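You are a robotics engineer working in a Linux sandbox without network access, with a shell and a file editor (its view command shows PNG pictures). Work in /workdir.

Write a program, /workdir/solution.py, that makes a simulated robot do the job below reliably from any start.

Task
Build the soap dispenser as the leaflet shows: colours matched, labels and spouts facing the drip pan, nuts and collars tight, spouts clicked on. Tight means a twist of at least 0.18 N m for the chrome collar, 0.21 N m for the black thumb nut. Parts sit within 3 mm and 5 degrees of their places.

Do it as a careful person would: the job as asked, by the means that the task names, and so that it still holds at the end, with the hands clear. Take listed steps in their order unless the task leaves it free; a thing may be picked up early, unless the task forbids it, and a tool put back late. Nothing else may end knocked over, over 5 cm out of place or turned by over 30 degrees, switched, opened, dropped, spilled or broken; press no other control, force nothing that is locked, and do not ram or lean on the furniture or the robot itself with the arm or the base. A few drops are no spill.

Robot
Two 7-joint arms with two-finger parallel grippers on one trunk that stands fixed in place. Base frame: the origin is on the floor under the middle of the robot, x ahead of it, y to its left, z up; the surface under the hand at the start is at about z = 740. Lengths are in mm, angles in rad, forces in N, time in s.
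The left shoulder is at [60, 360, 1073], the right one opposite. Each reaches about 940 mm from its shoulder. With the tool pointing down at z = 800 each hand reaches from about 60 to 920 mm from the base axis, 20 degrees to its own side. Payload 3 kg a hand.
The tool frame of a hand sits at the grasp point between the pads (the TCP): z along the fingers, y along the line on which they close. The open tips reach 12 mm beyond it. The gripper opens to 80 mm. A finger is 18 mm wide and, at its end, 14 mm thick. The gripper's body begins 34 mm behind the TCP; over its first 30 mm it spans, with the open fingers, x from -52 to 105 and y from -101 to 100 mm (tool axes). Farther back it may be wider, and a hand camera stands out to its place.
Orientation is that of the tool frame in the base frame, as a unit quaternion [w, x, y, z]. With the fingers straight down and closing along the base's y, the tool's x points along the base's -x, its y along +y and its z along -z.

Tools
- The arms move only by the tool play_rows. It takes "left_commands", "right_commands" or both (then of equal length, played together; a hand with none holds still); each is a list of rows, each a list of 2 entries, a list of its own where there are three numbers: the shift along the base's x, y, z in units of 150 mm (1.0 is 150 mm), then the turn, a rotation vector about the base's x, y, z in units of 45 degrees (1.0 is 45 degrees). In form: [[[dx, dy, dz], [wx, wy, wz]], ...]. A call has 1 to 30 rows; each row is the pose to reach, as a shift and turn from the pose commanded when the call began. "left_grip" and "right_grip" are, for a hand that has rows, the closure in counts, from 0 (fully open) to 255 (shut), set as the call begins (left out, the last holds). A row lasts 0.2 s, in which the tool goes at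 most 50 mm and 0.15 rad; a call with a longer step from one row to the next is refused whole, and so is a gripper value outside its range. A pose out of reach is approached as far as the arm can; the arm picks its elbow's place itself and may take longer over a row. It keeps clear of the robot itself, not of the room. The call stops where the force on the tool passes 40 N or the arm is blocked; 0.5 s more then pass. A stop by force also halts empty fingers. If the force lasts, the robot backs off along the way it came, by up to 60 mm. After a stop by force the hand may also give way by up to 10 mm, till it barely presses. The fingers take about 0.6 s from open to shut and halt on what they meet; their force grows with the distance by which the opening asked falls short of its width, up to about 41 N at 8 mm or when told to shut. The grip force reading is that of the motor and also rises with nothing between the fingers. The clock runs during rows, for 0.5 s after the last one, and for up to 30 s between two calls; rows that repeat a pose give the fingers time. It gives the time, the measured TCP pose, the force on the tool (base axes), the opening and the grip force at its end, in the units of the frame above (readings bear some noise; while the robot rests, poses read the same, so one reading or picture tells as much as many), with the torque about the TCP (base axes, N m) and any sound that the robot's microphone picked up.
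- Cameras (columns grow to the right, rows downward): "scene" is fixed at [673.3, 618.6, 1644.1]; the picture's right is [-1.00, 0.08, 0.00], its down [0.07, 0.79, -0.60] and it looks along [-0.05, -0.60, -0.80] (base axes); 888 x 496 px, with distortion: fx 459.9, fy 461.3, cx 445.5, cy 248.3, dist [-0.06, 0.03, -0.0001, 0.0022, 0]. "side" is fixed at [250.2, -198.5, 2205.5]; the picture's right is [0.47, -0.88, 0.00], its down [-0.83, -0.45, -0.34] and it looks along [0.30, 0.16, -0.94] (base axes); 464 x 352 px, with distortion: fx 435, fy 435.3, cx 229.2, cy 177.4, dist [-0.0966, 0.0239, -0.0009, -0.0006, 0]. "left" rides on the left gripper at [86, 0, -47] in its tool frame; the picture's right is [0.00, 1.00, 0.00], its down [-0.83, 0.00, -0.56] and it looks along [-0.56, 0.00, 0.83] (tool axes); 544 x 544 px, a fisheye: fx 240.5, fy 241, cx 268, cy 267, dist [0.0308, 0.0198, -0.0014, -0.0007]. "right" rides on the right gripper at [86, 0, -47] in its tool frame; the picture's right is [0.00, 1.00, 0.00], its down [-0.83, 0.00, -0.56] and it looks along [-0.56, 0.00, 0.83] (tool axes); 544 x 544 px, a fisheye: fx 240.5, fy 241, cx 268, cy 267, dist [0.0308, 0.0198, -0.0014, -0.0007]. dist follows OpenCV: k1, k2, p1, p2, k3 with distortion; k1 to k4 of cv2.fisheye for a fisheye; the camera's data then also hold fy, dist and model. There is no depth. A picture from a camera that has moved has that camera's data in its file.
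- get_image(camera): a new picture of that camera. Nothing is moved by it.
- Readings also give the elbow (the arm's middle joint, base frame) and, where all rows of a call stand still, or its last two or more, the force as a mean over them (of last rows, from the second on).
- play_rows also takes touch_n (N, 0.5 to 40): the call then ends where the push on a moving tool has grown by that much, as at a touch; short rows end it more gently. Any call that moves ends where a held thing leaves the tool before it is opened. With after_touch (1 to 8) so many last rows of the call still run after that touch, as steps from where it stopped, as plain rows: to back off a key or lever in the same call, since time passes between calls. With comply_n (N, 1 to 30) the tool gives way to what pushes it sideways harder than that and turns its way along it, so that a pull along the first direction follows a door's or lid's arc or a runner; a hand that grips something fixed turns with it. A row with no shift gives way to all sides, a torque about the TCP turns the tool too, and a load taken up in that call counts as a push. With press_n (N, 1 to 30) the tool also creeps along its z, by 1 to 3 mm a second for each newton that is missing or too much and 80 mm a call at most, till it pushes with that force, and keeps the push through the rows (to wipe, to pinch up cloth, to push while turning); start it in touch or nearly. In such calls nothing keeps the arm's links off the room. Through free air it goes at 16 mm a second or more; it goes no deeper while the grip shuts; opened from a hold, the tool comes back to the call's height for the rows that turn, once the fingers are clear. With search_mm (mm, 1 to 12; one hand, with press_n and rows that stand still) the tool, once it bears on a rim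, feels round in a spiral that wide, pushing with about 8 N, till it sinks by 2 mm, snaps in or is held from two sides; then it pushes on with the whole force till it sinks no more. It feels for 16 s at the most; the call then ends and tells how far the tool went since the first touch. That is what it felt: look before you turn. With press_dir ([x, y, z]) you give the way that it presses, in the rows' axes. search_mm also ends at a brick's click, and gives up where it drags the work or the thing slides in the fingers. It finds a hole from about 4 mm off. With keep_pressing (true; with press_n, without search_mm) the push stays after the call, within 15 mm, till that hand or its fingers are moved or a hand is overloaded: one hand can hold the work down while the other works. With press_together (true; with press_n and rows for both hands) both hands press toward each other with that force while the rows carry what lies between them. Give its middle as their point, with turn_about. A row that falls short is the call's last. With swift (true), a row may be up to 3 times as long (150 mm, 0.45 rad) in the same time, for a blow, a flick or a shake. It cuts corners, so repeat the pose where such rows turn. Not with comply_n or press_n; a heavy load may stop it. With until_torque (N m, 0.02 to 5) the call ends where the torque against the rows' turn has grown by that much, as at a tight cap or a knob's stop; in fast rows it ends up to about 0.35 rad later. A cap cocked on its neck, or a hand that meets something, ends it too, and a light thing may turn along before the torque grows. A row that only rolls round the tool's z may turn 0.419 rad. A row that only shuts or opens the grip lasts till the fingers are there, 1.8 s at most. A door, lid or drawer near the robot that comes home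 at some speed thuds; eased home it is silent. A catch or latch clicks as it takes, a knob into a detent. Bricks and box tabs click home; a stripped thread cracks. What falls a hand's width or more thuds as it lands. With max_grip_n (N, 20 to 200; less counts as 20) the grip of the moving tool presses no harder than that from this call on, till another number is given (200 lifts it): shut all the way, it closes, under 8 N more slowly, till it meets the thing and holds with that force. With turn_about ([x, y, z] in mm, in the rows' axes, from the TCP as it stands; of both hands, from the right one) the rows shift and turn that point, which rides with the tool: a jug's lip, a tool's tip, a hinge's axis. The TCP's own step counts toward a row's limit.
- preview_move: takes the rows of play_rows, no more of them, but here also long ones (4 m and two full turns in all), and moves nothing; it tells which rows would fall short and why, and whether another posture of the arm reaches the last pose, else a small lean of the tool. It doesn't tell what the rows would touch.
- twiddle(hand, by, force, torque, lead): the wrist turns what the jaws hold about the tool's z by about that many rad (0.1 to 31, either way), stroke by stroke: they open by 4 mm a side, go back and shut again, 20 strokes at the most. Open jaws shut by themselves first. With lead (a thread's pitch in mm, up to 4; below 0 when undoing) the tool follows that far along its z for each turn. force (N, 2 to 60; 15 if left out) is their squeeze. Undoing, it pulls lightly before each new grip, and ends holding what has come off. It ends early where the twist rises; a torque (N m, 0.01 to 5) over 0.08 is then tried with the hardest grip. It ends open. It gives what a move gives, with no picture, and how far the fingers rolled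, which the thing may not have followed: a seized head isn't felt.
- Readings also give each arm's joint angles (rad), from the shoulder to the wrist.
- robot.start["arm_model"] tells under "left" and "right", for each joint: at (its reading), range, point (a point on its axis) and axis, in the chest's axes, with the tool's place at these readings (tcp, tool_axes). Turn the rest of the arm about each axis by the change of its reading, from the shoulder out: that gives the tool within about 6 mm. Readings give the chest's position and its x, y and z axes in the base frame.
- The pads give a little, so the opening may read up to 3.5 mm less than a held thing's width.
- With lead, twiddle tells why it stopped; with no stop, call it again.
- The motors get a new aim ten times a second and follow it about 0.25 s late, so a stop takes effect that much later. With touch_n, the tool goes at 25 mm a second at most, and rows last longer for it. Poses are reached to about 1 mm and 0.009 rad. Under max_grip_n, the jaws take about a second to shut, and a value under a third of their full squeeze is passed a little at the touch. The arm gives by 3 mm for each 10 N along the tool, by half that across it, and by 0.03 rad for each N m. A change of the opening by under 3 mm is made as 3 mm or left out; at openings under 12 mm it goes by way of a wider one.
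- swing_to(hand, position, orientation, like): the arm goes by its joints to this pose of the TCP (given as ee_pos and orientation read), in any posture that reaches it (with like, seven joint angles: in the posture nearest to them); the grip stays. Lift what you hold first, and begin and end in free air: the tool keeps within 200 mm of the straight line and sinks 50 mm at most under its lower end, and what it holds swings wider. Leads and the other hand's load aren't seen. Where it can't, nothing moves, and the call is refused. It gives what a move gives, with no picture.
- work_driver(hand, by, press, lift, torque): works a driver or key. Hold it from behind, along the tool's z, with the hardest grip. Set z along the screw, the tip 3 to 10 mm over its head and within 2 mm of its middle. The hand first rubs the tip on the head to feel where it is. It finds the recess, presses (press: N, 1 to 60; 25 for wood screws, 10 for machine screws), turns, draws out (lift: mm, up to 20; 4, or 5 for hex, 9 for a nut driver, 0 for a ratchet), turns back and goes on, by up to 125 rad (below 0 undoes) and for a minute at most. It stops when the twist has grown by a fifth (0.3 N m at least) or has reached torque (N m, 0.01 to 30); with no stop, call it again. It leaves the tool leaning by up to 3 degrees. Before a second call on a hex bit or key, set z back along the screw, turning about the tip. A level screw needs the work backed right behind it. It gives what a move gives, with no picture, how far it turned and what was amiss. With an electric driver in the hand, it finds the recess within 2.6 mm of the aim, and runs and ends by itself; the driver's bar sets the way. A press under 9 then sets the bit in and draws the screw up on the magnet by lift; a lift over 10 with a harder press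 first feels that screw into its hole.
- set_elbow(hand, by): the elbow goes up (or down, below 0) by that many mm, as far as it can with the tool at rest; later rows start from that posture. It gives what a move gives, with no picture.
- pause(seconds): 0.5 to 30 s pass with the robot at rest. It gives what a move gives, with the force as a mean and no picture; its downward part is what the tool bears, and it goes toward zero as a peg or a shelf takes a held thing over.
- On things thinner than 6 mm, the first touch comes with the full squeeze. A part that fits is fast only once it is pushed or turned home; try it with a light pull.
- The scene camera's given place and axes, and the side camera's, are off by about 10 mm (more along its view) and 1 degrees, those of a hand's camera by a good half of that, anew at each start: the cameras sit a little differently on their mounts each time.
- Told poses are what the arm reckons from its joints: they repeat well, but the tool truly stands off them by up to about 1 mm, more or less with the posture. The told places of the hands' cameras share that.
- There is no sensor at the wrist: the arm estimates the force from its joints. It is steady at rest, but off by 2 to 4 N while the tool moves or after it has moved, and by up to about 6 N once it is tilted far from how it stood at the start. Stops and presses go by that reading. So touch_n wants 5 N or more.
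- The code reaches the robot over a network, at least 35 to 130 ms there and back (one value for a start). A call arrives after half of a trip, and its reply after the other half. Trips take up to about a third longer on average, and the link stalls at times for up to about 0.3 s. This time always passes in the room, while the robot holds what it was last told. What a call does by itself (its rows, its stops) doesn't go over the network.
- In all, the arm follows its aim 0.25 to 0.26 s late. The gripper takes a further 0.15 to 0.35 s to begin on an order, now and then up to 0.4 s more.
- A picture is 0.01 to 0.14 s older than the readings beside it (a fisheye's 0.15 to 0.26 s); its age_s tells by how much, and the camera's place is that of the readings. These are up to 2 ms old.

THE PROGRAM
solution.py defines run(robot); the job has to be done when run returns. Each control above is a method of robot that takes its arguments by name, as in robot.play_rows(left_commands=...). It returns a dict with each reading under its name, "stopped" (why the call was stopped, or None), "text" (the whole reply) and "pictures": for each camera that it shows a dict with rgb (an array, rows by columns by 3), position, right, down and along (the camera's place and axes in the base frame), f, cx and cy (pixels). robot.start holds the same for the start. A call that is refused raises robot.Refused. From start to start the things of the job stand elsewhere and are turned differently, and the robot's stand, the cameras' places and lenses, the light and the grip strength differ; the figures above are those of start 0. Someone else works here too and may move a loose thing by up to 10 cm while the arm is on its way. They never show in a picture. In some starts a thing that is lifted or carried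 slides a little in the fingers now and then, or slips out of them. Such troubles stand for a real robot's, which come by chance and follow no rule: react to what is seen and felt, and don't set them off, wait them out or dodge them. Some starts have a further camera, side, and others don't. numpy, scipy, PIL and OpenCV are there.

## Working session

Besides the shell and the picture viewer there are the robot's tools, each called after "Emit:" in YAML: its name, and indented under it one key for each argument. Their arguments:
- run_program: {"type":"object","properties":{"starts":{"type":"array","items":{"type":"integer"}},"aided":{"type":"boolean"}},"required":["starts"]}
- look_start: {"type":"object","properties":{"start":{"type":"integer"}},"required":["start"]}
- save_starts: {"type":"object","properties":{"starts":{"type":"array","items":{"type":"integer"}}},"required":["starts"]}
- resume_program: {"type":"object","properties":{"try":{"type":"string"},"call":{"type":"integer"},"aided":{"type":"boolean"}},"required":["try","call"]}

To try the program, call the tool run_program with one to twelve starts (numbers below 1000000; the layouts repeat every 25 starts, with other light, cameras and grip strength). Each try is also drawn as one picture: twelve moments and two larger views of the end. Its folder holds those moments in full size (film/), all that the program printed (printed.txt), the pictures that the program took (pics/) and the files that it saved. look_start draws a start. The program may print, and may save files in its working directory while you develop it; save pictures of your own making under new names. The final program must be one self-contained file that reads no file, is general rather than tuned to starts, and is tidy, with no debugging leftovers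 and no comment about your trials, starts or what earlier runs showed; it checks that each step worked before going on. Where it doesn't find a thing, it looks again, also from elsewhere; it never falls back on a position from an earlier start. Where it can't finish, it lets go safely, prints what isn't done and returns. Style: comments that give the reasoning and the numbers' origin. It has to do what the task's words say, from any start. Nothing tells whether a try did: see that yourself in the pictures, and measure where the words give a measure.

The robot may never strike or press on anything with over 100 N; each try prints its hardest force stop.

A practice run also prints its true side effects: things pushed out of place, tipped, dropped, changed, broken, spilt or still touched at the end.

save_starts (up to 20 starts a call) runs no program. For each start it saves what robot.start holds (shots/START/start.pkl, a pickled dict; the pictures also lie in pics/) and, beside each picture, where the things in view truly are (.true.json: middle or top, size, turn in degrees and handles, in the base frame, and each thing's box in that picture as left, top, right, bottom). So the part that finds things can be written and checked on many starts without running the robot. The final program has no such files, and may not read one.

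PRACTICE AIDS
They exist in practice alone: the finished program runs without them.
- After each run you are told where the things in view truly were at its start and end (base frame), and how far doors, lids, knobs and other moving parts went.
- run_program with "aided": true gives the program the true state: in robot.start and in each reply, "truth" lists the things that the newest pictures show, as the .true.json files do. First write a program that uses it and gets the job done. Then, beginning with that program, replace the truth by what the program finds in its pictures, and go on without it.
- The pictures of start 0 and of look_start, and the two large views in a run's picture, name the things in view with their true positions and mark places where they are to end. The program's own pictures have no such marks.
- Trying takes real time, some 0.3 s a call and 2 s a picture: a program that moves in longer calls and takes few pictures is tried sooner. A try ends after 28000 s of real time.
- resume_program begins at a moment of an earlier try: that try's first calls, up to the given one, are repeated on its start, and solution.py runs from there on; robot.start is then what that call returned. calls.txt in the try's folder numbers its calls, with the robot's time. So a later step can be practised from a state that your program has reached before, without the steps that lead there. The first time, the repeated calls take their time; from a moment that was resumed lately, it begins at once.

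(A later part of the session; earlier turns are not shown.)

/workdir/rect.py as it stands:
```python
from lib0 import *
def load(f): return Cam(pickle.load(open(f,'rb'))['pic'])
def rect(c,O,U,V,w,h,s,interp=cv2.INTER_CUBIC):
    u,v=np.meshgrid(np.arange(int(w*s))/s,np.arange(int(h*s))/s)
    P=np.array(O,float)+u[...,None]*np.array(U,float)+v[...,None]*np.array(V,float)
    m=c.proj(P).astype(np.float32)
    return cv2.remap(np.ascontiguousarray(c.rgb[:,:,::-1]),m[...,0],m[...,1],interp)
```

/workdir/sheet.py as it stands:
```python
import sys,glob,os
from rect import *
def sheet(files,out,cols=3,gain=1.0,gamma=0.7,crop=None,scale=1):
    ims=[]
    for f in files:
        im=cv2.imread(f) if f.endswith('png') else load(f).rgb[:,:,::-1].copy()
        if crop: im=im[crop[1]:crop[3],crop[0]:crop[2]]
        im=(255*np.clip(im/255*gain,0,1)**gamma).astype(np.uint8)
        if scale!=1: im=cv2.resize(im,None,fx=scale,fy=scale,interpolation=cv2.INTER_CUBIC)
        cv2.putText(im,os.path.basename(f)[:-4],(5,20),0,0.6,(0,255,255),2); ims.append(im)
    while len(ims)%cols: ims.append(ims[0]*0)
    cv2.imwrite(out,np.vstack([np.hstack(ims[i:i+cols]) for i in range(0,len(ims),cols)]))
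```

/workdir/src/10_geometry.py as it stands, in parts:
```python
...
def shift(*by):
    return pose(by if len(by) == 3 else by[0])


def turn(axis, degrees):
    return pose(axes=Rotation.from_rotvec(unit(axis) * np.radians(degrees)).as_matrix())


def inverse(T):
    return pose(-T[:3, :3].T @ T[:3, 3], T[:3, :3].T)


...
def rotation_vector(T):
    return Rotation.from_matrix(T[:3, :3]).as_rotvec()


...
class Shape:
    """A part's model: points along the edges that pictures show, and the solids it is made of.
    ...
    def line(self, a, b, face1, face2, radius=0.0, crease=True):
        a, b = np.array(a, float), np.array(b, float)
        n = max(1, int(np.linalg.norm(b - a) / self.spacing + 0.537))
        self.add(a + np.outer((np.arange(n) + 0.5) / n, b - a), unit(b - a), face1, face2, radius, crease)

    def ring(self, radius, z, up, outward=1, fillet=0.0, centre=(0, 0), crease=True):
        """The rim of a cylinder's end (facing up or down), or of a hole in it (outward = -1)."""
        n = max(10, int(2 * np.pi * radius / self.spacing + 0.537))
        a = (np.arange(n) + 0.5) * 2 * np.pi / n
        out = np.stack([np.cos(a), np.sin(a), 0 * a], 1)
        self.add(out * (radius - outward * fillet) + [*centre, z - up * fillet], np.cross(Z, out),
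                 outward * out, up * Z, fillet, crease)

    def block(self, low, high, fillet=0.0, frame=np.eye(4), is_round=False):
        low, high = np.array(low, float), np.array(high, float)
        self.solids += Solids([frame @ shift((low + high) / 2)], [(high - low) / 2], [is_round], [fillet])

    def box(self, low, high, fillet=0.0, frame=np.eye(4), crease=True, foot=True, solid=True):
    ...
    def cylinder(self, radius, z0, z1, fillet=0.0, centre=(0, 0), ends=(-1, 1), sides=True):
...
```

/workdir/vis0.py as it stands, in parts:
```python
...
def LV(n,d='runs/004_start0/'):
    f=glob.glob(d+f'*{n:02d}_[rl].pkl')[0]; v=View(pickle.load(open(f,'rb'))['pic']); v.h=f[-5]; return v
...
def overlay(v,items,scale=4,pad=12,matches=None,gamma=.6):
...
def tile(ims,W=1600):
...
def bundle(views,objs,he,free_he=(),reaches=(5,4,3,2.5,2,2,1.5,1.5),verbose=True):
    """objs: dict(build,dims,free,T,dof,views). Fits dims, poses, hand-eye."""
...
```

View /workdir/v/a.png

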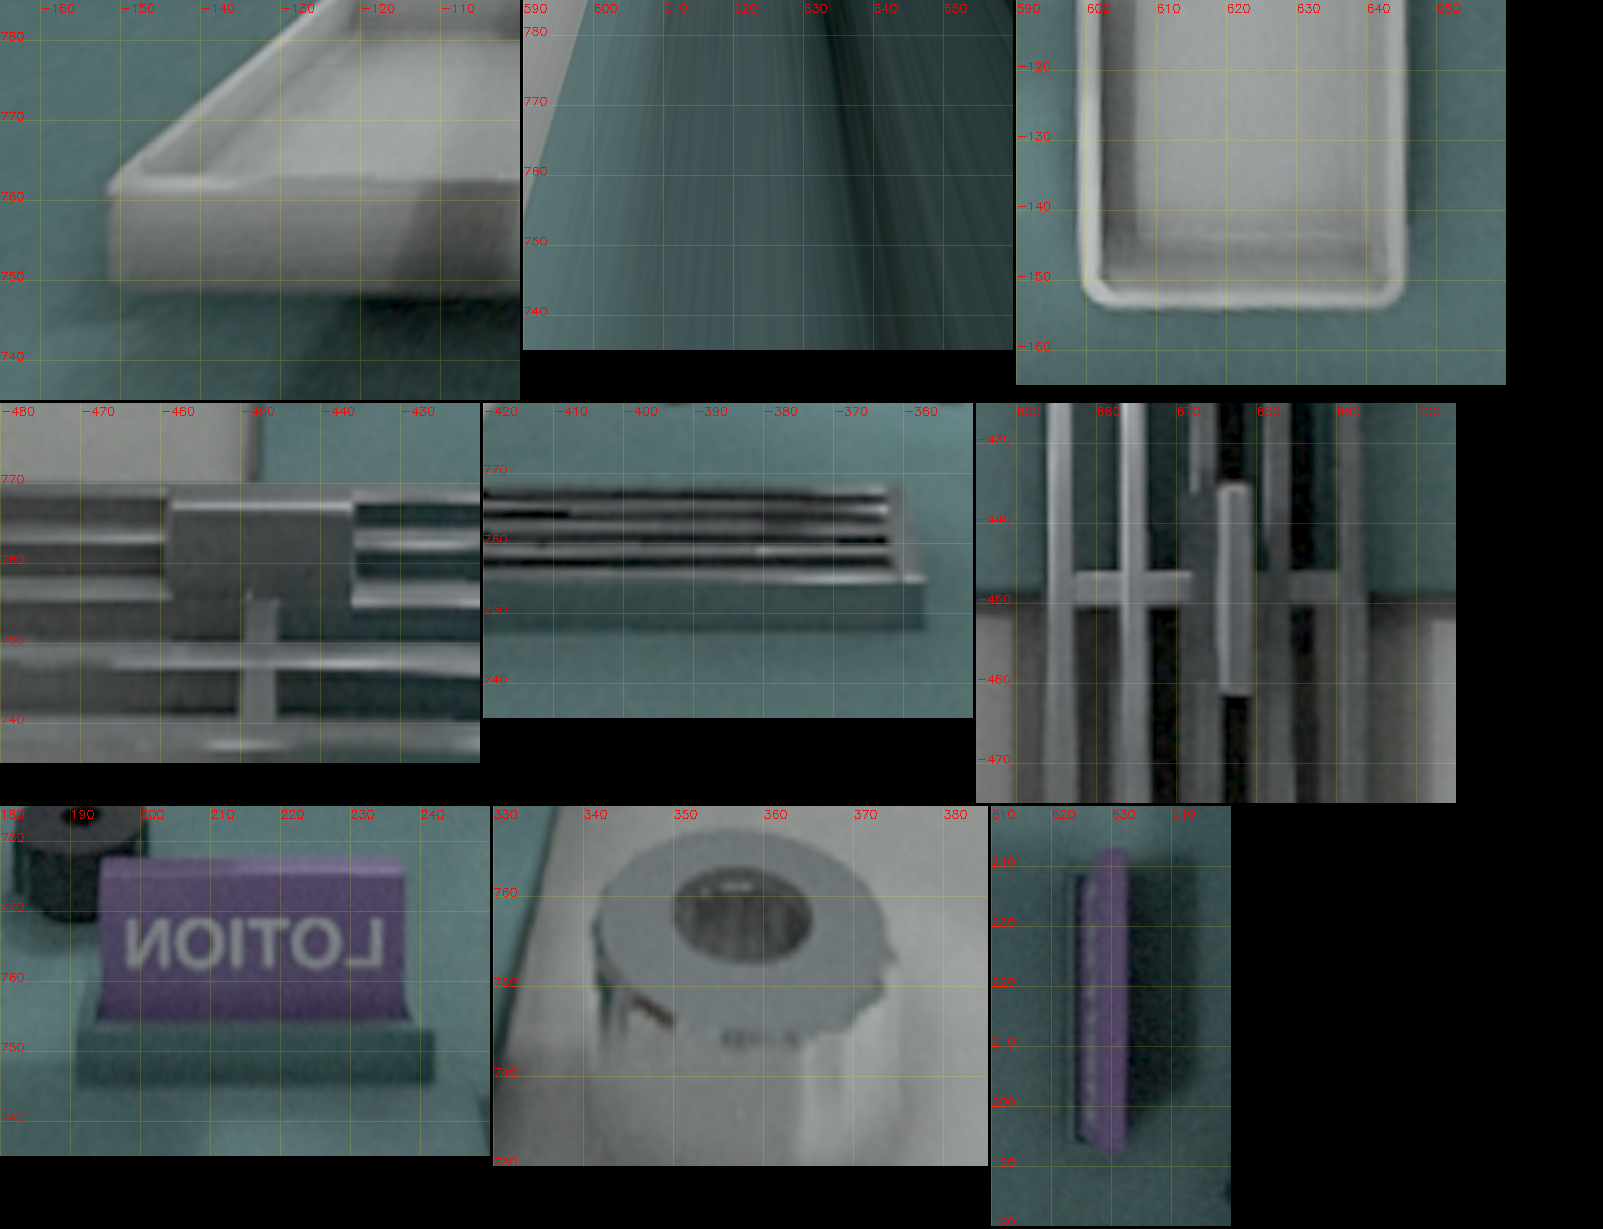

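```bash
cd /workdir; cat > meas2.py <<'E'
from vis0 import *
he=pickle.load(open('he0.pkl','rb'))
V={n:LV(n) for n in range(33)}
for v in V.values(): v.fix=he[v.h]
def pan(a,b,h,fil):
    s=Shape(4); s.box((-a,-b,0),(a,b,h),fil,crease=False); return s
def grid(a,b,h,bw,tw,tl,th,eb):
    s=Shape(4)
    for k in range(5):
        c=-a+bw/2+k*(2*a-bw)/4; s.box((c-bw/2,-b+eb,0),(c+bw/2,b-eb,h),foot=k in(0,4))
    s.spacing=2
    s.box((-a,-b,0),(a,-b+eb,h));s.box((-a,b-eb,0),(a,b,h)); s.box((-tw,-tl,h),(tw,tl,th),foot=False)
    return s
def flask(a,h,fil,nr,nh,ir,lw,l0,l1):
    s=Shape(3); s.box((-a,-a,0),(a,a,h),fil,crease=False); s.spacing=2; s.cylinder(nr,h,nh,.7,ends=(1,)); s.ring(ir,nh,1,-1)
    c=[(-a-.01,-lw,l0),(-a-.01,lw,l0),(-a-.01,lw,l1),(-a-.01,-lw,l1)]
    for i in range(4): s.line(c[i],c[(i+1)%4],-X,-X)
    return s
def tile_(a,b,h):
    s=Shape(2); s.box((-a,-b,0),(a,b,h),.5,crease=False,foot=False); s.block((-5,-25,0),(5,25,8)); return s
def spout(r,h,fil,aw,at,al,az,ang,hr):
    s=Shape(2); s.cylinder(r,0,h,fil); s.ring(hr,0,-1,-1)
    s.box((-al,-aw,-at),(0,aw,at),.5,shift(0,0,az)@turn(Y,-ang)); return s
def collar(r,h,hr):
    s=Shape(2); s.cylinder(r,0,h,0,ends=(1,),sides=False); s.ring(hr,h,1,-1); return s
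def nut(r,h,hr):
    s=Shape(2); s.cylinder(r,0,h,.5); s.ring(hr,h,1,-1); return s
def pump(sr,sh,hr,hh,fr,fh,br,bh,tr):
    s=Shape(1.5); s.cylinder(sr,hh,sh,.5,ends=(1,)); s.cylinder(hr,fh,hh,.5,ends=(1,)); s.cylinder(fr,0,fh,.3); s.block((-15,-90,-5),(15,90,-.1)); s.spacing=3; s.cylinder(br,-bh,-6,ends=()); s.cylinder(tr,-90,-32,ends=(-1,)); return s
def rack(a,b,h,t):
    s=Shape(4); s.box((-a,-b,h-t),(a,b,h)); s.box((-a,-b,0),(a,-b+t,h-t));s.box((-a,b-t,0),(a,b,h-t)); return s
fd=dict(a=24,h=91,fil=4,nr=12,nh=111,ir=8.5,lw=15,l0=25,l1=68)
sd=dict(r=12,h=23,fil=1,aw=3.5,at=3,al=58,az=20,ang=8,hr=4.5)
O=[dict(build=pan,dims=dict(a=23.5,b=95,h=14,fil=1),free='a b h'.split(),T=shift(623,-60,748),dof=[0,1,2,5],views=[0,1,2,3,4,5,19,20,21,22]),
 dict(build=grid,dims=dict(a=19.5,b=91,h=7,bw=3,tw=2,tl=12,th=20,eb=4),free='a b h bw tw tl th eb'.split(),T=shift(673.5,-449,747.5)@turn(Z,1),dof=[0,1,2,5],views=[11,13,14,15,16,17,18]),
 dict(build=flask,dims=dict(fd),free=list(fd),T=shift(853,295,748),dof=[0,1,2,5],views=[22,23,24,25]),
 dict(build=flask,dims=dict(fd),free=list(fd),T=shift(791,227,748)@turn(Z,-24),dof=[0,1,2,5],views=[22,23,24,25]),
 dict(build=flask,dims=dict(fd),free=list(fd)[:6],T=shift(785,141,748)@turn(Z,172),dof=[0,1,2,5],views=[0,4,6,22,23,25]),
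 dict(build=tile_,dims=dict(a=2,b=22,h=28),free=['a','b'],T=shift(628,215,748),dof=[0,1,2,4,5],views=[26,27,28,29,31,32]),
 dict(build=spout,dims=dict(sd),free=list(sd)[:-1],T=shift(735,-258,748)@turn(Z,33),dof=[0,1,2,5],views=[2,6,7,8,11,12,13,14]),
 dict(build=spout,dims=dict(sd),free=list(sd),T=shift(582,-402,752)@turn(Z,-104)@turn(Y,-10)@turn(X,90),dof=range(6),views=[13,14,15,16,17,18]),
 dict(build=collar,dims=dict(r=16,h=18,hr=7.5),free=['r','hr'],T=shift(602,357,740),dof=[0,1,2],views=[22,26,27,29,30,31]),
 dict(build=collar,dims=dict(r=16,h=18,hr=7.5),free=['r','hr'],T=shift(771,309,748),dof=[0,1,2],views=[22,23,24,25,31]),
 dict(build=nut,dims=dict(r=13,h=14,hr=4),free=['r','h','hr'],T=shift(664,186,748),dof=[0,1,2],views=[22,25,26,27,28,29,31,32]),
 dict(build=pump,dims=dict(sr=4,sh=31,hr=7,hh=11,fr=12,fh=2,br=7.5,bh=26,tr=2.5),free='sr sh hr hh fr fh br tr'.split(),T=shift(858,-345,842),dof=[0,1,2],views=[7,8,9,10]),
 dict(build=rack,dims=dict(a=17,b=82,h=94,t=4),free='a b h t'.split(),T=shift(858,-345,748),dof=[0,1],views=[0,1,7,8,9,10,12]),
]
bundle(V,O,he,'',(6,6,5,4,4,3,2.5,2,2,1.5,1.5))
it=[(o['build'](**o['dims']),o['T']) for o in O]
cv2.imwrite('v/a.png',tile([overlay(V[n],[it[k]],s) for k,n,s in [(0,19,2),(1,13,3),(2,24,2.5),(3,23,3),(5,27,3),(6,12,4),(7,16,3),(7,18,3),(8,30,4),(10,32,4),(11,9,3),(12,9,2)]]))
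E
time python3 meas2.py
```

```text
median 0.32 12163
pan [622.29 -59.33 749.04] [0.   0.   0.03] {'a': 23.1, 'b': 94.33, 'h': 12.86}
grid [ 673.94 -448.03  747.22] [0.   0.   0.78] {'a': 19.35, 'b': 90.31, 'h': 7.63, 'bw': 2.9, 'tw': 2.21, 'tl': 11.83, 'th': 19.68, 'eb': 3.88}
flask [853.04 296.19 745.19] [ 0.    0.   -0.02] {'a': 23.96, 'h': 94.11, 'fil': 7.8, 'nr': 11.77, 'nh': 112.6, 'ir': 8.39, 'lw': 13.26, 'l0': 36.7, 'l1': 71.93}
flask [790.76 228.12 745.65] [  0.    0.  -23.5] {'a': 23.93, 'h': 93.9, 'fil': 7.1, 'nr': 12.06, 'nh': 112.6, 'ir': 8.94, 'lw': 13.13, 'l0': 36.25, 'l1': 71.62}
flask [784.95 141.79 744.96] [  0.     0.   171.34] {'a': 23.95, 'h': 93.71, 'fil': 6.86, 'nr': 11.89, 'nh': 112.69, 'ir': 8.6}
tile_ [627.72 216.04 747.66] [-0.   -0.09 -0.45] {'a': 1.87, 'b': 21.91}
spout [ 735.88 -257.29  748.  ] [ 0.   0.  32.4] {'r': 11.68, 'h': 19.78, 'fil': -1.17, 'aw': 3.86, 'at': 3.4, 'al': 57.42, 'az': 18.13, 'ang': 4.23}
spout [ 581.29 -402.01  752.03] [ 57.2  -85.93 -72.83] {'r': 11.32, 'h': 22.66, 'fil': 0.48, 'aw': 3.76, 'at': 3.53, 'al': 57.16, 'az': 18.73, 'ang': 2.94, 'hr': 3.69}
collar [602.37 357.66 739.99] [0. 0. 0.] {'r': 15.75, 'hr': 7.79}
collar [771.27 310.53 747.36] [0. 0. 0.] {'r': 16.05, 'hr': 7.61}
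nut [663.8  185.33 751.87] [0. 0. 0.] {'r': 13.44, 'h': 11.29, 'hr': 3.91}
pump [ 857.66 -344.16  843.93] [0. 0. 0.] {'sr': 4.02, 'sh': 27.12, 'hr': 7.14, 'hh': 8.95, 'fr': 11.82, 'fh': 0.16, 'br': 7.58, 'tr': 2.49}
rack [ 857.81 -346.18  748.  ] [0. 0. 0.] {'a': 19.83, 'b': 82.1, 'h': 93.03, 't': 0.02}
real	0m27.646s
user	0m28.809s
sys	0m0.265s
```

View /workdir/v/a.png

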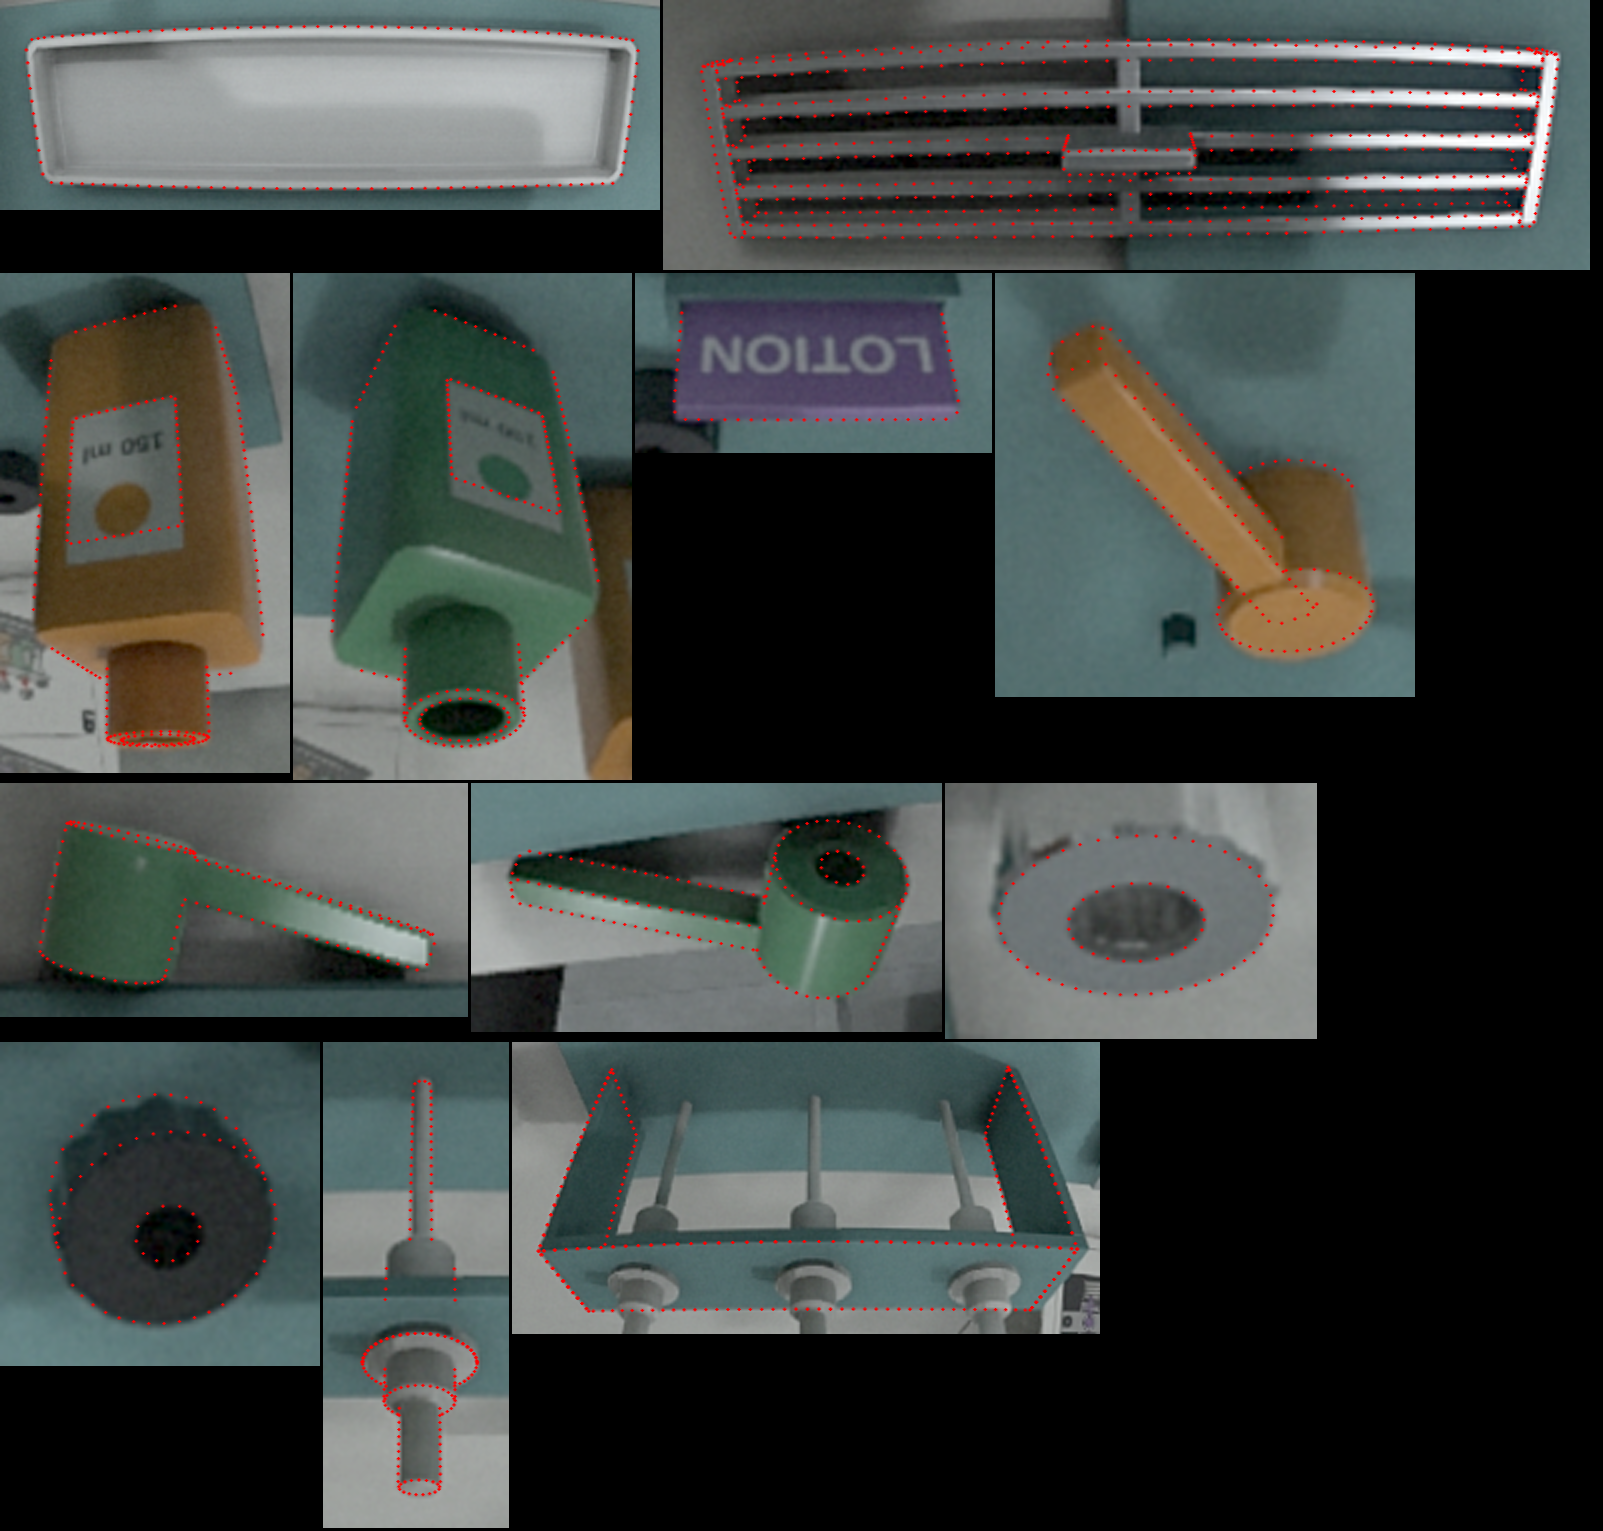

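```bash
cd /workdir; cat > xp.py <<'E'
import pickle,time
SH={'left':np.array([60,360,1073.]),'right':np.array([60,-360,1073.])}
DOWN=turn(Y,180)
def margin(h,T):
    z=T[:3,2]; f=T[:3,3]-207*z-SH[h]; a=f@z; r=np.linalg.norm(f-a*z)
    return 719.3-np.hypot(a,r-88)
def P(p,yaw=0,tilt=0,roll=0): return shift(p)@turn(Z,yaw)@turn(X,roll)@turn(Y,-tilt)@DOWN
class Arms:
    def __init__(s,robot):
        s.r=robot; s.last=robot.start; s.cmd={h:s.pose(h) for h in SH}
    def pose(s,h):
        q=s.last[h+'_orientation']; return pose(s.last[h+'_ee_pos'],Rotation.from_quat([*q[1:],q[0]]).as_matrix())
    def say(s,h,tag=''):
        L=s.last; T=s.pose(h)
        extra={k:v for k,v in L.items() if not k.startswith(('left_','right_','chest','truth','pictures','text')) and 'joints allow' not in k and v is not None}
        print(tag,h[0],T[:3,3].round(1),'d',(T[:3,3]-s.cmd[h][:3,3]).round(1),'F',L[h+'_wrist_force'],'M',L[h+'_ft_torque'],'gap',L[h+'_finger_gap'],L[h+'_finger_force'],extra)
    def go(s,h,T=None,v=45,w=0.14,gap=None,hold=0,tag=None,**kw):
        T=s.cmd[h] if T is None else T
        if margin(h,T)<2: print('UNREACHABLE',margin(h,T)); raise SystemExit
        while True:
            C=s.cmd[h]; dp=T[:3,3]-C[:3,3]; rv=rotation_vector(T@inverse(C)); n=max(1,int(np.ceil(max(np.linalg.norm(dp)/v,np.linalg.norm(rv)/w)))); m=min(n,30-hold)
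            rows=[[(dp*k/n/150).tolist(),(rv*k/n/(np.pi/4)).tolist()] for k in range(1,m+1)]
            if m==n: rows+=[rows[-1]]*hold
            a={h+'_commands':rows}
            if gap is not None: a[h+'_grip']=int(round(255*(1-gap/80)))
            s.last=s.r.play_rows(**a,**kw)
            s.cmd[h]=pose(C[:3,3]+dp*m/n,Rotation.from_rotvec(rv*m/n).as_matrix()@C[:3,:3])
            odd=s.last['stopped'] or 'short' in s.last['text'] or 'press_n' in kw or 'comply_n' in kw
            if odd or (tag and m==n): s.say(h,tag or '')
            if odd: s.cmd[h]=s.pose(h); return s.last
            if m==n: return s.last
    def by(s,h,*d,**kw): return s.go(h,shift(*d)@s.cmd[h],**kw)
    def over(s,h,T,z=900,**kw):
        C=s.cmd[h]; z=max(z,T[2,3])
        if C[2,3]<z: s.by(h,0,0,z-C[2,3])
        s.go(h,shift(0,0,z-T[2,3])@T,**kw)
    def pic(s,cam,name):
        r=s.r.get_image(camera=cam); pickle.dump({'pic':dict(r['pictures'][cam]),'read':{k:v for k,v in s.last.items() if k!='pictures'},'truth':r.get('truth')},open(name+'.pkl','wb'))
        return r
    def truth(s,r,name):
        print('   truth',[(t['name'],t['centre'],t['yaw'],t['tilt']) for t in r.get('truth',[]) if name in t['name']])
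E
cat > e3.py <<'E'
def run(robot):
    A=Arms(robot); R,L='right','left'
    for h,p in ((R,(640,-480,860)),(L,(640,420,860))):
        A.over(h,P(p,0,10),950); A.go(h,P(p,0,-15))
        for g in (80,55,30,8,0):
            A.go(h,gap=g,hold=2,tag=f'gap{g}'); A.pic(h,f'fing_{g}_{h[0]}')
        A.by(h,0,0,100,gap=80)
    # pan by its front wall
    A.over(R,P((601,-59.5,765),90),gap=18); A.go(R,P((601,-59.5,765),90),v=20,tag='at pan'); A.go(R,gap=0,tag='shut')
    A.by(R,0,0,40,v=15,tag='lift'); A.truth(A.pic(R,'pan_held'),'pan')
    A.go(R,P((691,-59.7,795),90),hold=2,tag='over'); A.truth(A.pic(R,'pan_over'),'pan')
    A.by(R,0,0,-26,v=2,touch_n=6,tag='down'); A.go(R,gap=18,tag='open'); A.by(R,0,0,60); A.truth(A.pic(R,'pan_set'),'pan')
    # grid by its tab
    A.over(R,P((673.9,-448.5,769),90.8),gap=20); A.go(R,P((673.9,-448.5,769),90.8),v=20,tag='at grid'); A.go(R,gap=0,tag='shut')
    A.by(R,0,0,40,v=15,tag='lift'); A.truth(A.pic(R,'grid_held'),'grid')
    A.go(R,P((640,-300,830),90));A.go(R,P((640,-60,830),90)); A.go(R,P((713,-59.7,802),90),hold=2,tag='over'); A.truth(A.pic(R,'grid_over'),'grid')
    A.by(R,0,0,-30,v=2,touch_n=6,tag='down'); A.go(R,gap=18,tag='open'); A.by(R,0,0,60); A.truth(A.pic(R,'grid_set'),'')
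    A.over(R,P((520,-300,950)),950)
    # tiles by their faces
    for y,ty,til in ((285.8,12.6,0),(145.8,-59.4,-15),(215.8,-131.4,-35)):
        A.over(L,P((627.8,y,782),-90,-til),860,gap=20); A.go(L,P((627.8,y,782),-90,-til),v=20,tag='at tile'); A.go(L,gap=0,tag='shut')
        A.by(L,0,0,50,v=15,tag='lift'); A.truth(A.pic(L,f'tile_held{y:.0f}'),'tile')
        A.go(L,P((630,ty,880),-90,-til)); A.go(L,P((748,ty,880),-90,-til)); A.go(L,P((748,ty,808),-90,-til),hold=2,tag='over'); A.truth(A.pic(L,f'tile_over{y:.0f}'),'tile')
        A.by(L,0,0,-22,v=2,touch_n=6,tag='down'); A.go(L,gap=12,tag='open'); A.by(L,0,0,90); A.truth(A.pic(L,f'tile_set{y:.0f}'),'tile'); A.go(L,P((630,ty,880),-90,-til))
E
cat src/10_geometry.py xp.py e3.py > solution.py
```

```text
(no output)
```

Emit:
run_program:
  starts: [0]
  aided: true

```text
start 0: the program ran to its end; ended at 115 s after 95 calls; force stops 0; side effects: sd drip is still touched; picture: runs/005_start0/film.png
truly, at the start (base frame, mm): white drip pan middle [623.0, -60.0, 755.0], turned -90.0 degrees; steel grid middle [674.0, -449.0, 758.0], turned -89.0 degrees; green flask middle [791.0, 227.0, 803.0], turned -113.0 degrees; green name tile middle [628.0, 285.0, 762.0], turned -90.0 degrees; white pump middle [858.0, -290.0, 812.0], turned -90.0 degrees; orange flask middle [853.0, 295.0, 803.0], turned -90.0 degrees; orange name tile middle [628.0, 145.0, 762.0], turned -90.0 degrees; white pump middle [858.0, -345.0, 812.0], turned -90.0 degrees; purple flask middle [785.0, 141.0, 803.0], turned 82.0 degrees; purple name tile middle [628.0, 215.0, 762.0], turned -90.0 degrees; white pump middle [858.0, -400.0, 812.0], turned -90.0 degrees; steel locking bar middle [871.0, -60.0, 762.0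], turned -90.0 degrees; chrome collar middle [602.0, 357.0, 749.0], turned 118.0 degrees; green spout middle [576.0, -377.0, 749.0], turned -104.0 degrees; chrome collar middle [771.0, 309.0, 757.0], turned 61.0 degrees; orange spout middle [717.0, -270.0, 759.0], turned -57.0 degrees
truly, at the end (base frame, mm): white drip pan middle [520.0, -301.0, 931.0], turned 180.0 degrees; steel grid middle [520.0, -300.0, 938.0], turned 180.0 degrees; green flask middle [791.0, 227.0, 803.0], turned -114.0 degrees; green name tile middle [748.0, 12.0, 774.0], turned -90.0 degrees; white pump middle [858.0, -290.0, 812.0], turned -90.0 degrees; orange flask middle [853.0, 295.0, 803.0], turned -90.0 degrees; orange name tile middle [748.0, -60.0, 774.0], turned -90.0 degrees; white pump middle [858.0, -345.0, 812.0], turned -90.0 degrees; purple flask middle [785.0, 141.0, 803.0], turned 82.0 degrees; purple name tile middle [748.0, -132.0, 774.0], turned -90.0 degrees; white pump middle [858.0, -400.0, 812.0], turned -90.0 degrees; steel locking bar middle [871.0, -60.0, 762.0], turned -90.0 degrees; chrome collar middle [602.0, 357.0, 749.0], turned 118.0 degrees; green spout middle [576.0, -377.0, 749.0], turned -104.0 degrees; chrome collar middle [771.0, 309.0, 757.0], turned 61.0 degrees; orange spout middle [717.0, -270.0, 759.0], turned -57.0 degrees
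2] gap 2.9 41.3 {'t': 89.4}
   truth [('green name tile', [748.0, 12.0, 774.0], -90.0, 0), ('orange name tile', [748.0, -60.0, 788.0], -90.0, 1), ('purple name tile', [628.0, 215.0, 762.0], -90.0, 0)]
down l [748.  -59.8 794.1] d [ 0.  -0.4  8.1] F [-1.8, 0.3, -2.0] M [0.19, -0.31, 0.12] gap 2.9 41.4 {'stopped': "stopped in row 10 (left hand): the force on the tool changed by as much as was asked; the commanded pose now lies on the row's line, as far along as the tool got", 't': 92.1, 'stopped in row 10 (left hand)': "the force on the tool changed by as much as was asked; the commanded pose now lies on the row's line, as far along as the tool got"}
open l [748.  -59.9 794.2] d [ 0.  -0.1  0.1] F [-1.9, 0.3, -2.2] M [0.08, -0.32, 0.12] gap 12.2 0.0 {'t': 93.8}
   truth [('green name tile', [748.0, 12.0, 774.0], -90.0, 0), ('orange name tile', [748.0, -60.0, 774.0], -90.0, 0), ('purple name tile', [628.0, 215.0, 762.0], -90.0, 0)]
at tile l [627.7 215.4 782.6] d [-0.1 -0.4  0.6] F [-2.3, -0.3, -0.5] M [0.05, -0.4, 0.1] gap 19.8 0.0 {'t': 101.3}
shut l [627.8 215.4 782.5] d [ 0.  -0.4  0.5] F [-2.2, -0.3, -0.5] M [0.05, -0.4, 0.08] gap 2.9 40.9 {'t': 102.5}
lift l [627.6 216.1 832.7] d [-0.2  0.3  0.7] F [-1.7, 1.5, 0.1] M [0.12, -0.21, -0.17] gap 2.9 41.3 {'t': 103.9}
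   truth [('green name tile', [748.0, 12.0, 774.0], -90.0, 0), ('orange name tile', [748.0, -60.0, 774.0], -90.0, 0), ('purple name tile', [628.0, 216.0, 812.0], -90.0, 1)]
over l [ 747.8 -131.5  808.3] d [-0.2 -0.1  0.3] F [-1.3, -1.0, -0.7] M [0.21, -0.34, 0.1] gap 2.9 41.1 {'t': 109.0}
   truth [('green name tile', [748.0, 12.0, 774.0], -90.0, 0), ('orange name tile', [748.0, -60.0, 774.0], -90.0, 0), ('purple name tile', [748.0, -132.0, 788.0], -90.0, 1)]
down l [ 748.1 -132.   795.4] d [ 0.1 -0.6  9.4] F [-2.4, 0.5, 0.9] M [0.31, -0.23, 0.1] gap 2.9 41.4 {'stopped': "stopped in row 10 (left hand): the force on the tool changed by as much as was asked; the commanded pose now lies on the row's line, as far along as the tool got", 't': 111.6, 'stopped in row 10 (left hand)': "the force on the tool changed by as much as was asked; the commanded pose now lies on the row's line, as far along as the tool got"}
open l [ 748.  -131.8  795.6] d [-0.1  0.2  0.2] F [-1.6, -0.6, 1.1] M [0.4, -0.29, -0.02] gap 12.2 0.0 {'t': 112.8}
   truth [('green name tile', [748.0, 12.0, 774.0], -90.0, 0), ('orange name tile', [748.0, -60.0, 774.0], -90.0, 0), ('purple name tile', [748.0, -132.0, 774.0], -90.0, 0)]
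```

```bash
cd /workdir; cut -c1-260 runs/005_start0/printed.txt | sed -n 1,36p; python3 -c "
from sheet import *
d='runs/005_start0/'
sheet([d+n+'.pkl' for n in 'pan_held pan_over pan_set grid_held grid_over grid_set tile_held286 tile_over146 tile_set216'.split()],'v/a.png',crop=(0,100,544,450))"
```

```text
gap80 r [ 639.5 -479.6  860. ] d [-0.5  0.4  0. ] F [0.6, -0.1, 2.3] M [-0.02, -0.22, -0.01] gap 80.0 0.0 {'t': 5.0}
gap55 r [ 639.5 -479.6  860.1] d [-0.5  0.4  0.1] F [0.6, -0.1, 2.2] M [-0.02, -0.22, -0.02] gap 55.0 0.1 {'t': 6.5}
gap30 r [ 639.5 -479.6  860.1] d [-0.5  0.4  0.1] F [0.7, -0.1, 2.3] M [-0.04, -0.2, -0.01] gap 30.1 0.2 {'t': 8.2}
gap8 r [ 639.5 -479.6  860.1] d [-0.5  0.4  0.1] F [0.6, 0.0, 2.2] M [-0.02, -0.21, -0.01] gap 8.0 0.1 {'t': 9.9}
gap0 r [ 639.5 -479.6  860.1] d [-0.5  0.4  0.1] F [0.7, 0.0, 2.3] M [-0.03, -0.22, 0.0] gap 0.0 32.0 {'t': 11.6}
gap80 l [639.4 419.7 860.1] d [-0.6 -0.3  0.1] F [-2.6, 0.4, 0.0] M [0.17, -0.44, 0.1] gap 80.0 0.1 {'t': 16.6}
gap55 l [639.4 419.7 860.1] d [-0.6 -0.3  0.1] F [-2.5, 0.4, 0.1] M [0.18, -0.43, 0.09] gap 55.0 0.1 {'t': 18.4}
gap30 l [639.4 419.7 860.1] d [-0.6 -0.3  0.1] F [-2.5, 0.4, 0.0] M [0.17, -0.42, 0.11] gap 30.1 0.0 {'t': 20.1}
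gap8 l [639.4 419.7 860.1] d [-0.6 -0.3  0.1] F [-2.6, 0.3, 0.0] M [0.19, -0.44, 0.1] gap 8.0 0.1 {'t': 22.0}
gap0 l [639.4 419.7 860.1] d [-0.6 -0.3  0.1] F [-2.5, 0.3, 0.0] M [0.18, -0.43, 0.09] gap 0.0 32.1 {'t': 23.7}
at pan r [601.  -59.3 765.9] d [0.  0.2 0.9] F [-0.5, 0.4, 1.9] M [0.11, -0.09, -0.05] gap 17.6 0.0 {'t': 30.0}
shut r [600.8 -59.9 765.1] d [-0.2 -0.4  0.1] F [-0.5, -0.3, 1.8] M [0.12, -0.1, -0.02] gap 1.9 41.2 {'t': 31.2}
lift r [600.5 -59.7 804.8] d [-0.5 -0.2 -0.2] F [-1.2, 0.5, -0.2] M [-0.19, -0.18, -0.07] gap 1.9 40.8 {'t': 32.4}
   truth [('white drip pan', [623.0, -60.0, 795.0], -90.0, 0)]
over r [690.9 -60.1 794.9] d [-0.1 -0.4 -0.1] F [-1.1, 0.8, 1.8] M [-0.06, -0.13, 0.02] gap 1.9 40.8 {'t': 34.1}
   truth [('white drip pan', [713.0, -60.0, 785.0], -90.0, 0)]
down r [691.4 -59.4 777.1] d [0.4 0.3 8.1] F [-0.1, 1.1, 3.0] M [-0.06, -0.03, -0.01] gap 1.9 41.3 {'stopped': "stopped in row 12 (right hand): the force on the tool changed by as much as was asked; the commanded pose now lies on the row's line, as far along a
open r [691.4 -59.3 777.1] d [0.  0.1 0. ] F [-0.3, 0.9, 2.8] M [-0.08, -0.03, 0.0] gap 17.9 0.1 {'t': 38.4}
   truth [('white drip pan', [714.0, -60.0, 767.0], -90.0, 0)]
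at grid r [ 673.6 -448.5  769. ] d [-0.3  0.   0. ] F [-0.9, -0.2, 1.3] M [0.12, -0.2, -0.09] gap 21.1 0.1 {'t': 45.0}
shut r [ 673.4 -448.7  768.4] d [-0.5 -0.2 -0.6] F [-0.9, 0.1, 1.5] M [0.1, -0.19, -0.11] gap 3.2 40.6 {'t': 46.2}
lift r [ 673.  -448.5  808.4] d [-0.9  0.  -0.6] F [-0.1, -0.2, 0.5] M [-0.03, 0.04, 0.0] gap 3.2 40.6 {'t': 47.5}
   truth [('steel grid', [673.0, -449.0, 798.0], -89.0, 0)]
over r [712.1 -59.8 801.2] d [-0.9 -0.1 -0.8] F [-1.2, -0.7, 0.4] M [0.11, -0.13, -0.01] gap 3.2 41.1 {'t': 52.1}
   truth [('steel grid', [713.0, -60.0, 791.0], -90.0, 0)]
down r [712.9 -59.5 784.2] d [-0.1  0.2 12.2] F [-0.4, 1.5, 2.1] M [-0.13, -0.08, 0.03] gap 3.2 41.0 {'stopped': "stopped in row 12 (right hand): the force on the tool changed by as much as was asked; the commanded pose now lies on the row's line, as far along
open r [712.9 -59.7 784.1] d [ 0.  -0.2 -0.1] F [0.2, 0.9, 2.4] M [-0.09, -0.04, 0.01] gap 14.1 0.1 {'t': 56.4}
   truth [('white drip pan', [713.0, -60.0, 827.0], -90.0, 0), ('steel grid', [712.0, -60.0, 834.0], -90.0, 0), ('green flask', [791.0, 227.0, 803.0], -114.0, 0), ('green name tile', [628.0, 285.0, 762.0], -90.0, 0), ('white pump', [858.0, -290.0, 812.0], -90.
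at tile l [628.3 286.1 782.3] d [0.5 0.3 0.3] F [-2.6, 0.9, -0.7] M [0.13, -0.27, -0.04] gap 20.5 0.0 {'t': 66.1}
shut l [628.3 286.  782.2] d [0.5 0.2 0.2] F [-2.7, 1.1, -0.9] M [0.1, -0.27, -0.02] gap 2.9 40.5 {'t': 67.2}
lift l [627.6 286.  831.9] d [-0.2  0.2 -0.1] F [-1.7, 0.6, -1.9] M [0.11, -0.32, -0.07] gap 2.6 41.1 {'t': 68.6}
   truth [('green name tile', [627.0, 285.0, 812.0], -90.0, 0), ('orange name tile', [628.0, 145.0, 762.0], -90.0, 0), ('purple name tile', [628.0, 215.0, 762.0], -90.0, 0)]
over l [747.9  13.  808.6] d [-0.1  0.4  0.6] F [-0.8, 1.7, -0.3] M [0.04, -0.14, 0.02] gap 2.6 41.0 {'t': 73.4}
   truth [('green name tile', [748.0, 12.0, 788.0], -90.0, 0), ('orange name tile', [628.0, 145.0, 762.0], -90.0, 0), ('purple name tile', [628.0, 215.0, 762.0], -90.0, 0)]
down l [748.3  13.2 794.4] d [0.3 0.6 8.4] F [-1.6, 1.6, 0.7] M [0.16, -0.4, -0.03] gap 2.6 40.9 {'stopped': "stopped in row 10 (left hand): the force on the tool changed by as much as was asked; the commanded pose now lies on the row's line, as far along as t
open l [748.3  13.1 794.3] d [ 0.  -0.1 -0.1] F [-1.8, 1.7, 0.2] M [0.17, -0.41, -0.05] gap 11.8 0.0 {'t': 77.4}
```

View /workdir/v/a.png

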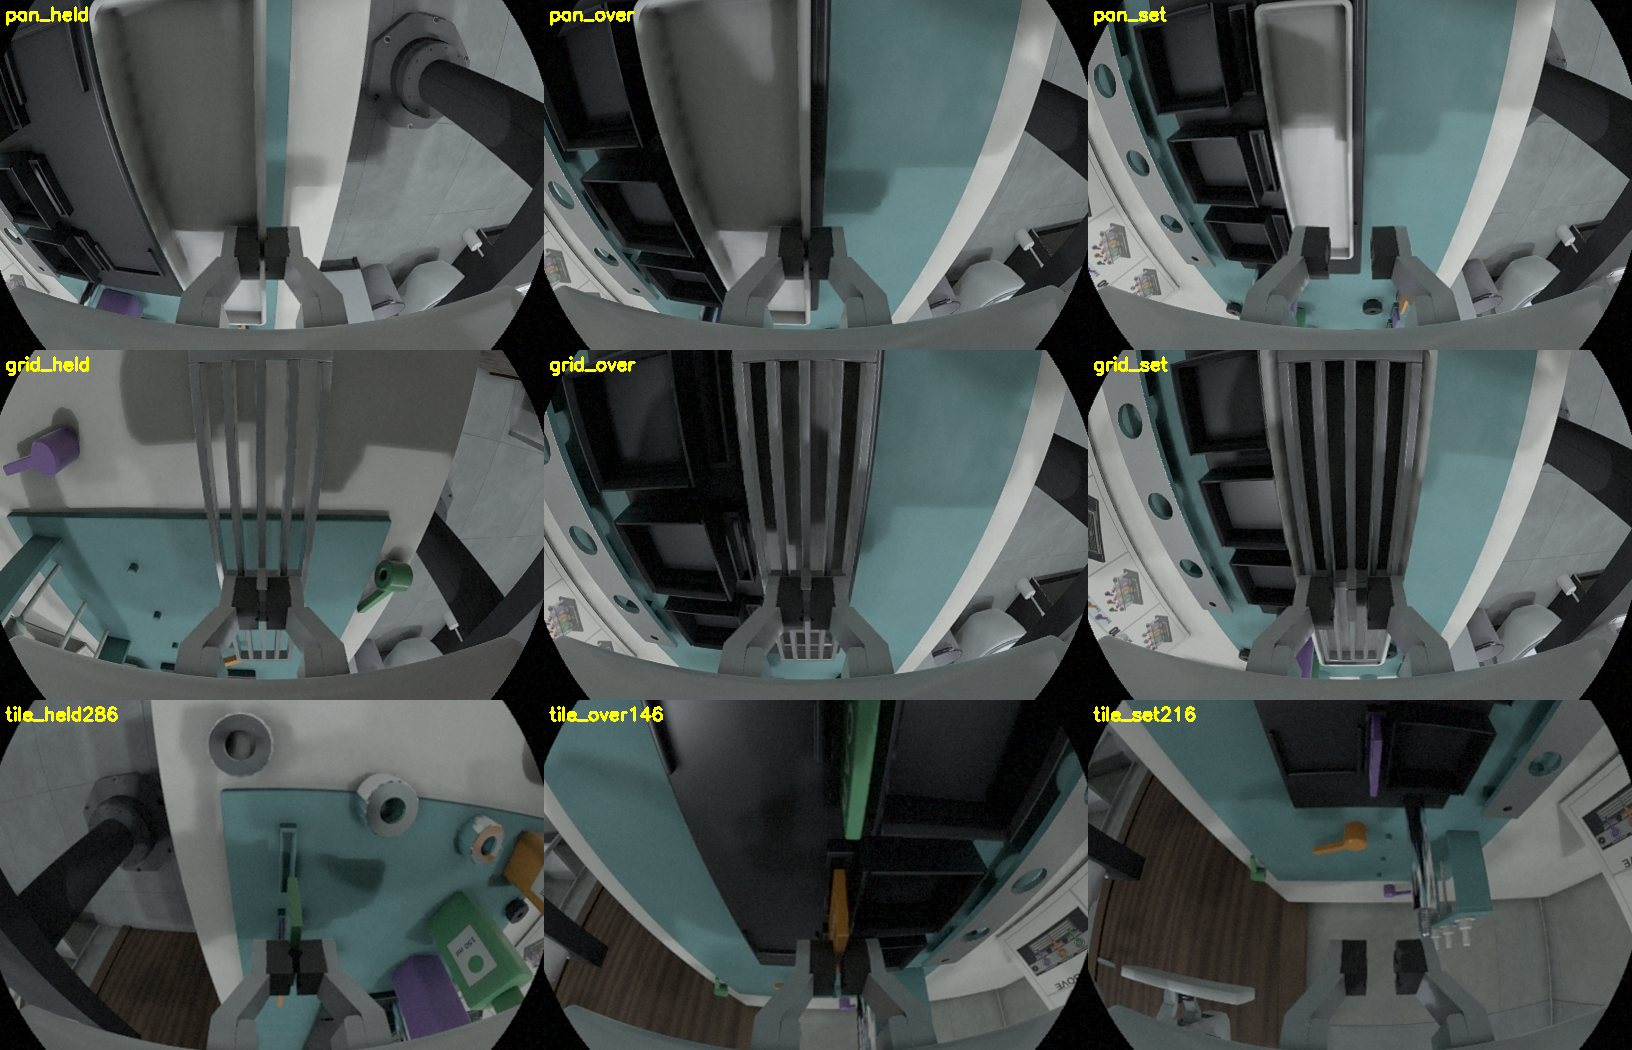

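```bash
cd /workdir; python3 -c "
exec(open('src/10_geometry.py').read());exec(open('xp.py').read())
for y0 in (-60,-10):
  for off in (0,36):
    print(y0,off)
    for th in (0,10,20,30,40): print('  th',th,[round(margin('right',P((871,y0-off,766),90,th,-ph))) for ph in (0,5,10,15,20,25,30)])
"
cat > e4.py <<'E'
def run(robot):
    A=Arms(robot); R,L='right','left'; t0=time.time()
    A.go(R,P((520,-300,950)))
    def flask(h,p,yaw,til,q,qyaw,name):
        T=P(p,yaw,til); A.over(h,T,920,gap=45); A.go(h,T,v=20,tag='at'); A.go(h,gap=0,tag='shut')
        A.by(h,0,0,125,v=25,tag='lift'); A.truth(A.pic(h,name+'_held'),name)
        Q=P(q,qyaw,til); A.over(h,Q,980); A.go(h,shift(0,0,24)@Q,v=30,hold=1,tag='over'); A.truth(A.pic(h,name+'_over'),name)
        A.by(h,0,0,-30,v=3,touch_n=6,tag='down'); A.go(h,gap=45,tag='open'); A.by(h,0,0,60); A.truth(A.pic(h,name+'_set'),name)
    flask(L,(791,227.8,854),-23.5,20,(783,12.6,866),0,'green')
    flask(L,(853,295.8,854),0,20,(783,-59.4,866),0,'orange')
    flask(L,(785,141.8,852),0,0,(610,-60,852),-171.3,'purple')
    A.over(L,P((560,300,980)),980)
    flask(R,(610,-60,852),0,0,(783,-131.6,864),0,'purple')
    print('wall',time.time()-t0)
    T=P((871,-59.6,763),90,15,-17)
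    A.over(R,T,930,gap=62); A.go(R,shift(0,0,40)@T,v=20); A.pic(R,'bar0')
E
cat src/10_geometry.py xp.py e4.py > solution.py
```

```text
-60 0
  th 0 [-64, -48, -34, -21, -10, 1, 9]
  th 10 [-53, -38, -25, -12, -1, 8, 15]
  th 20 [-45, -31, -19, -7, 3, 11, 18]
  th 30 [-40, -27, -16, -5, 4, 12, 18]
  th 40 [-37, -26, -16, -7, 1, 9, 14]
-60 36
  th 0 [-52, -37, -22, -9, 3, 13, 21]
  th 10 [-43, -28, -14, -1, 10, 19, 27]
  th 20 [-36, -22, -9, 3, 13, 22, 29]
  th 30 [-32, -19, -7, 4, 13, 21, 28]
  th 40 [-30, -19, -8, 1, 10, 17, 23]
-10 0
  th 0 [-82, -67, -53, -40, -29, -19, -10]
  th 10 [-70, -56, -42, -30, -19, -10, -3]
  th 20 [-60, -47, -35, -23, -14, -6, 1]
  th 30 [-54, -41, -30, -20, -11, -4, 2]
  th 40 [-50, -39, -29, -20, -13, -6, -1]
-10 36
  th 0 [-69, -53, -39, -26, -15, -5, 4]
  th 10 [-58, -43, -29, -17, -6, 3, 10]
  th 20 [-49, -35, -23, -11, -1, 7, 13]
  th 30 [-43, -31, -19, -9, 0, 7, 13]
  th 40 [-41, -30, -19, -10, -2, 5, 10]
```

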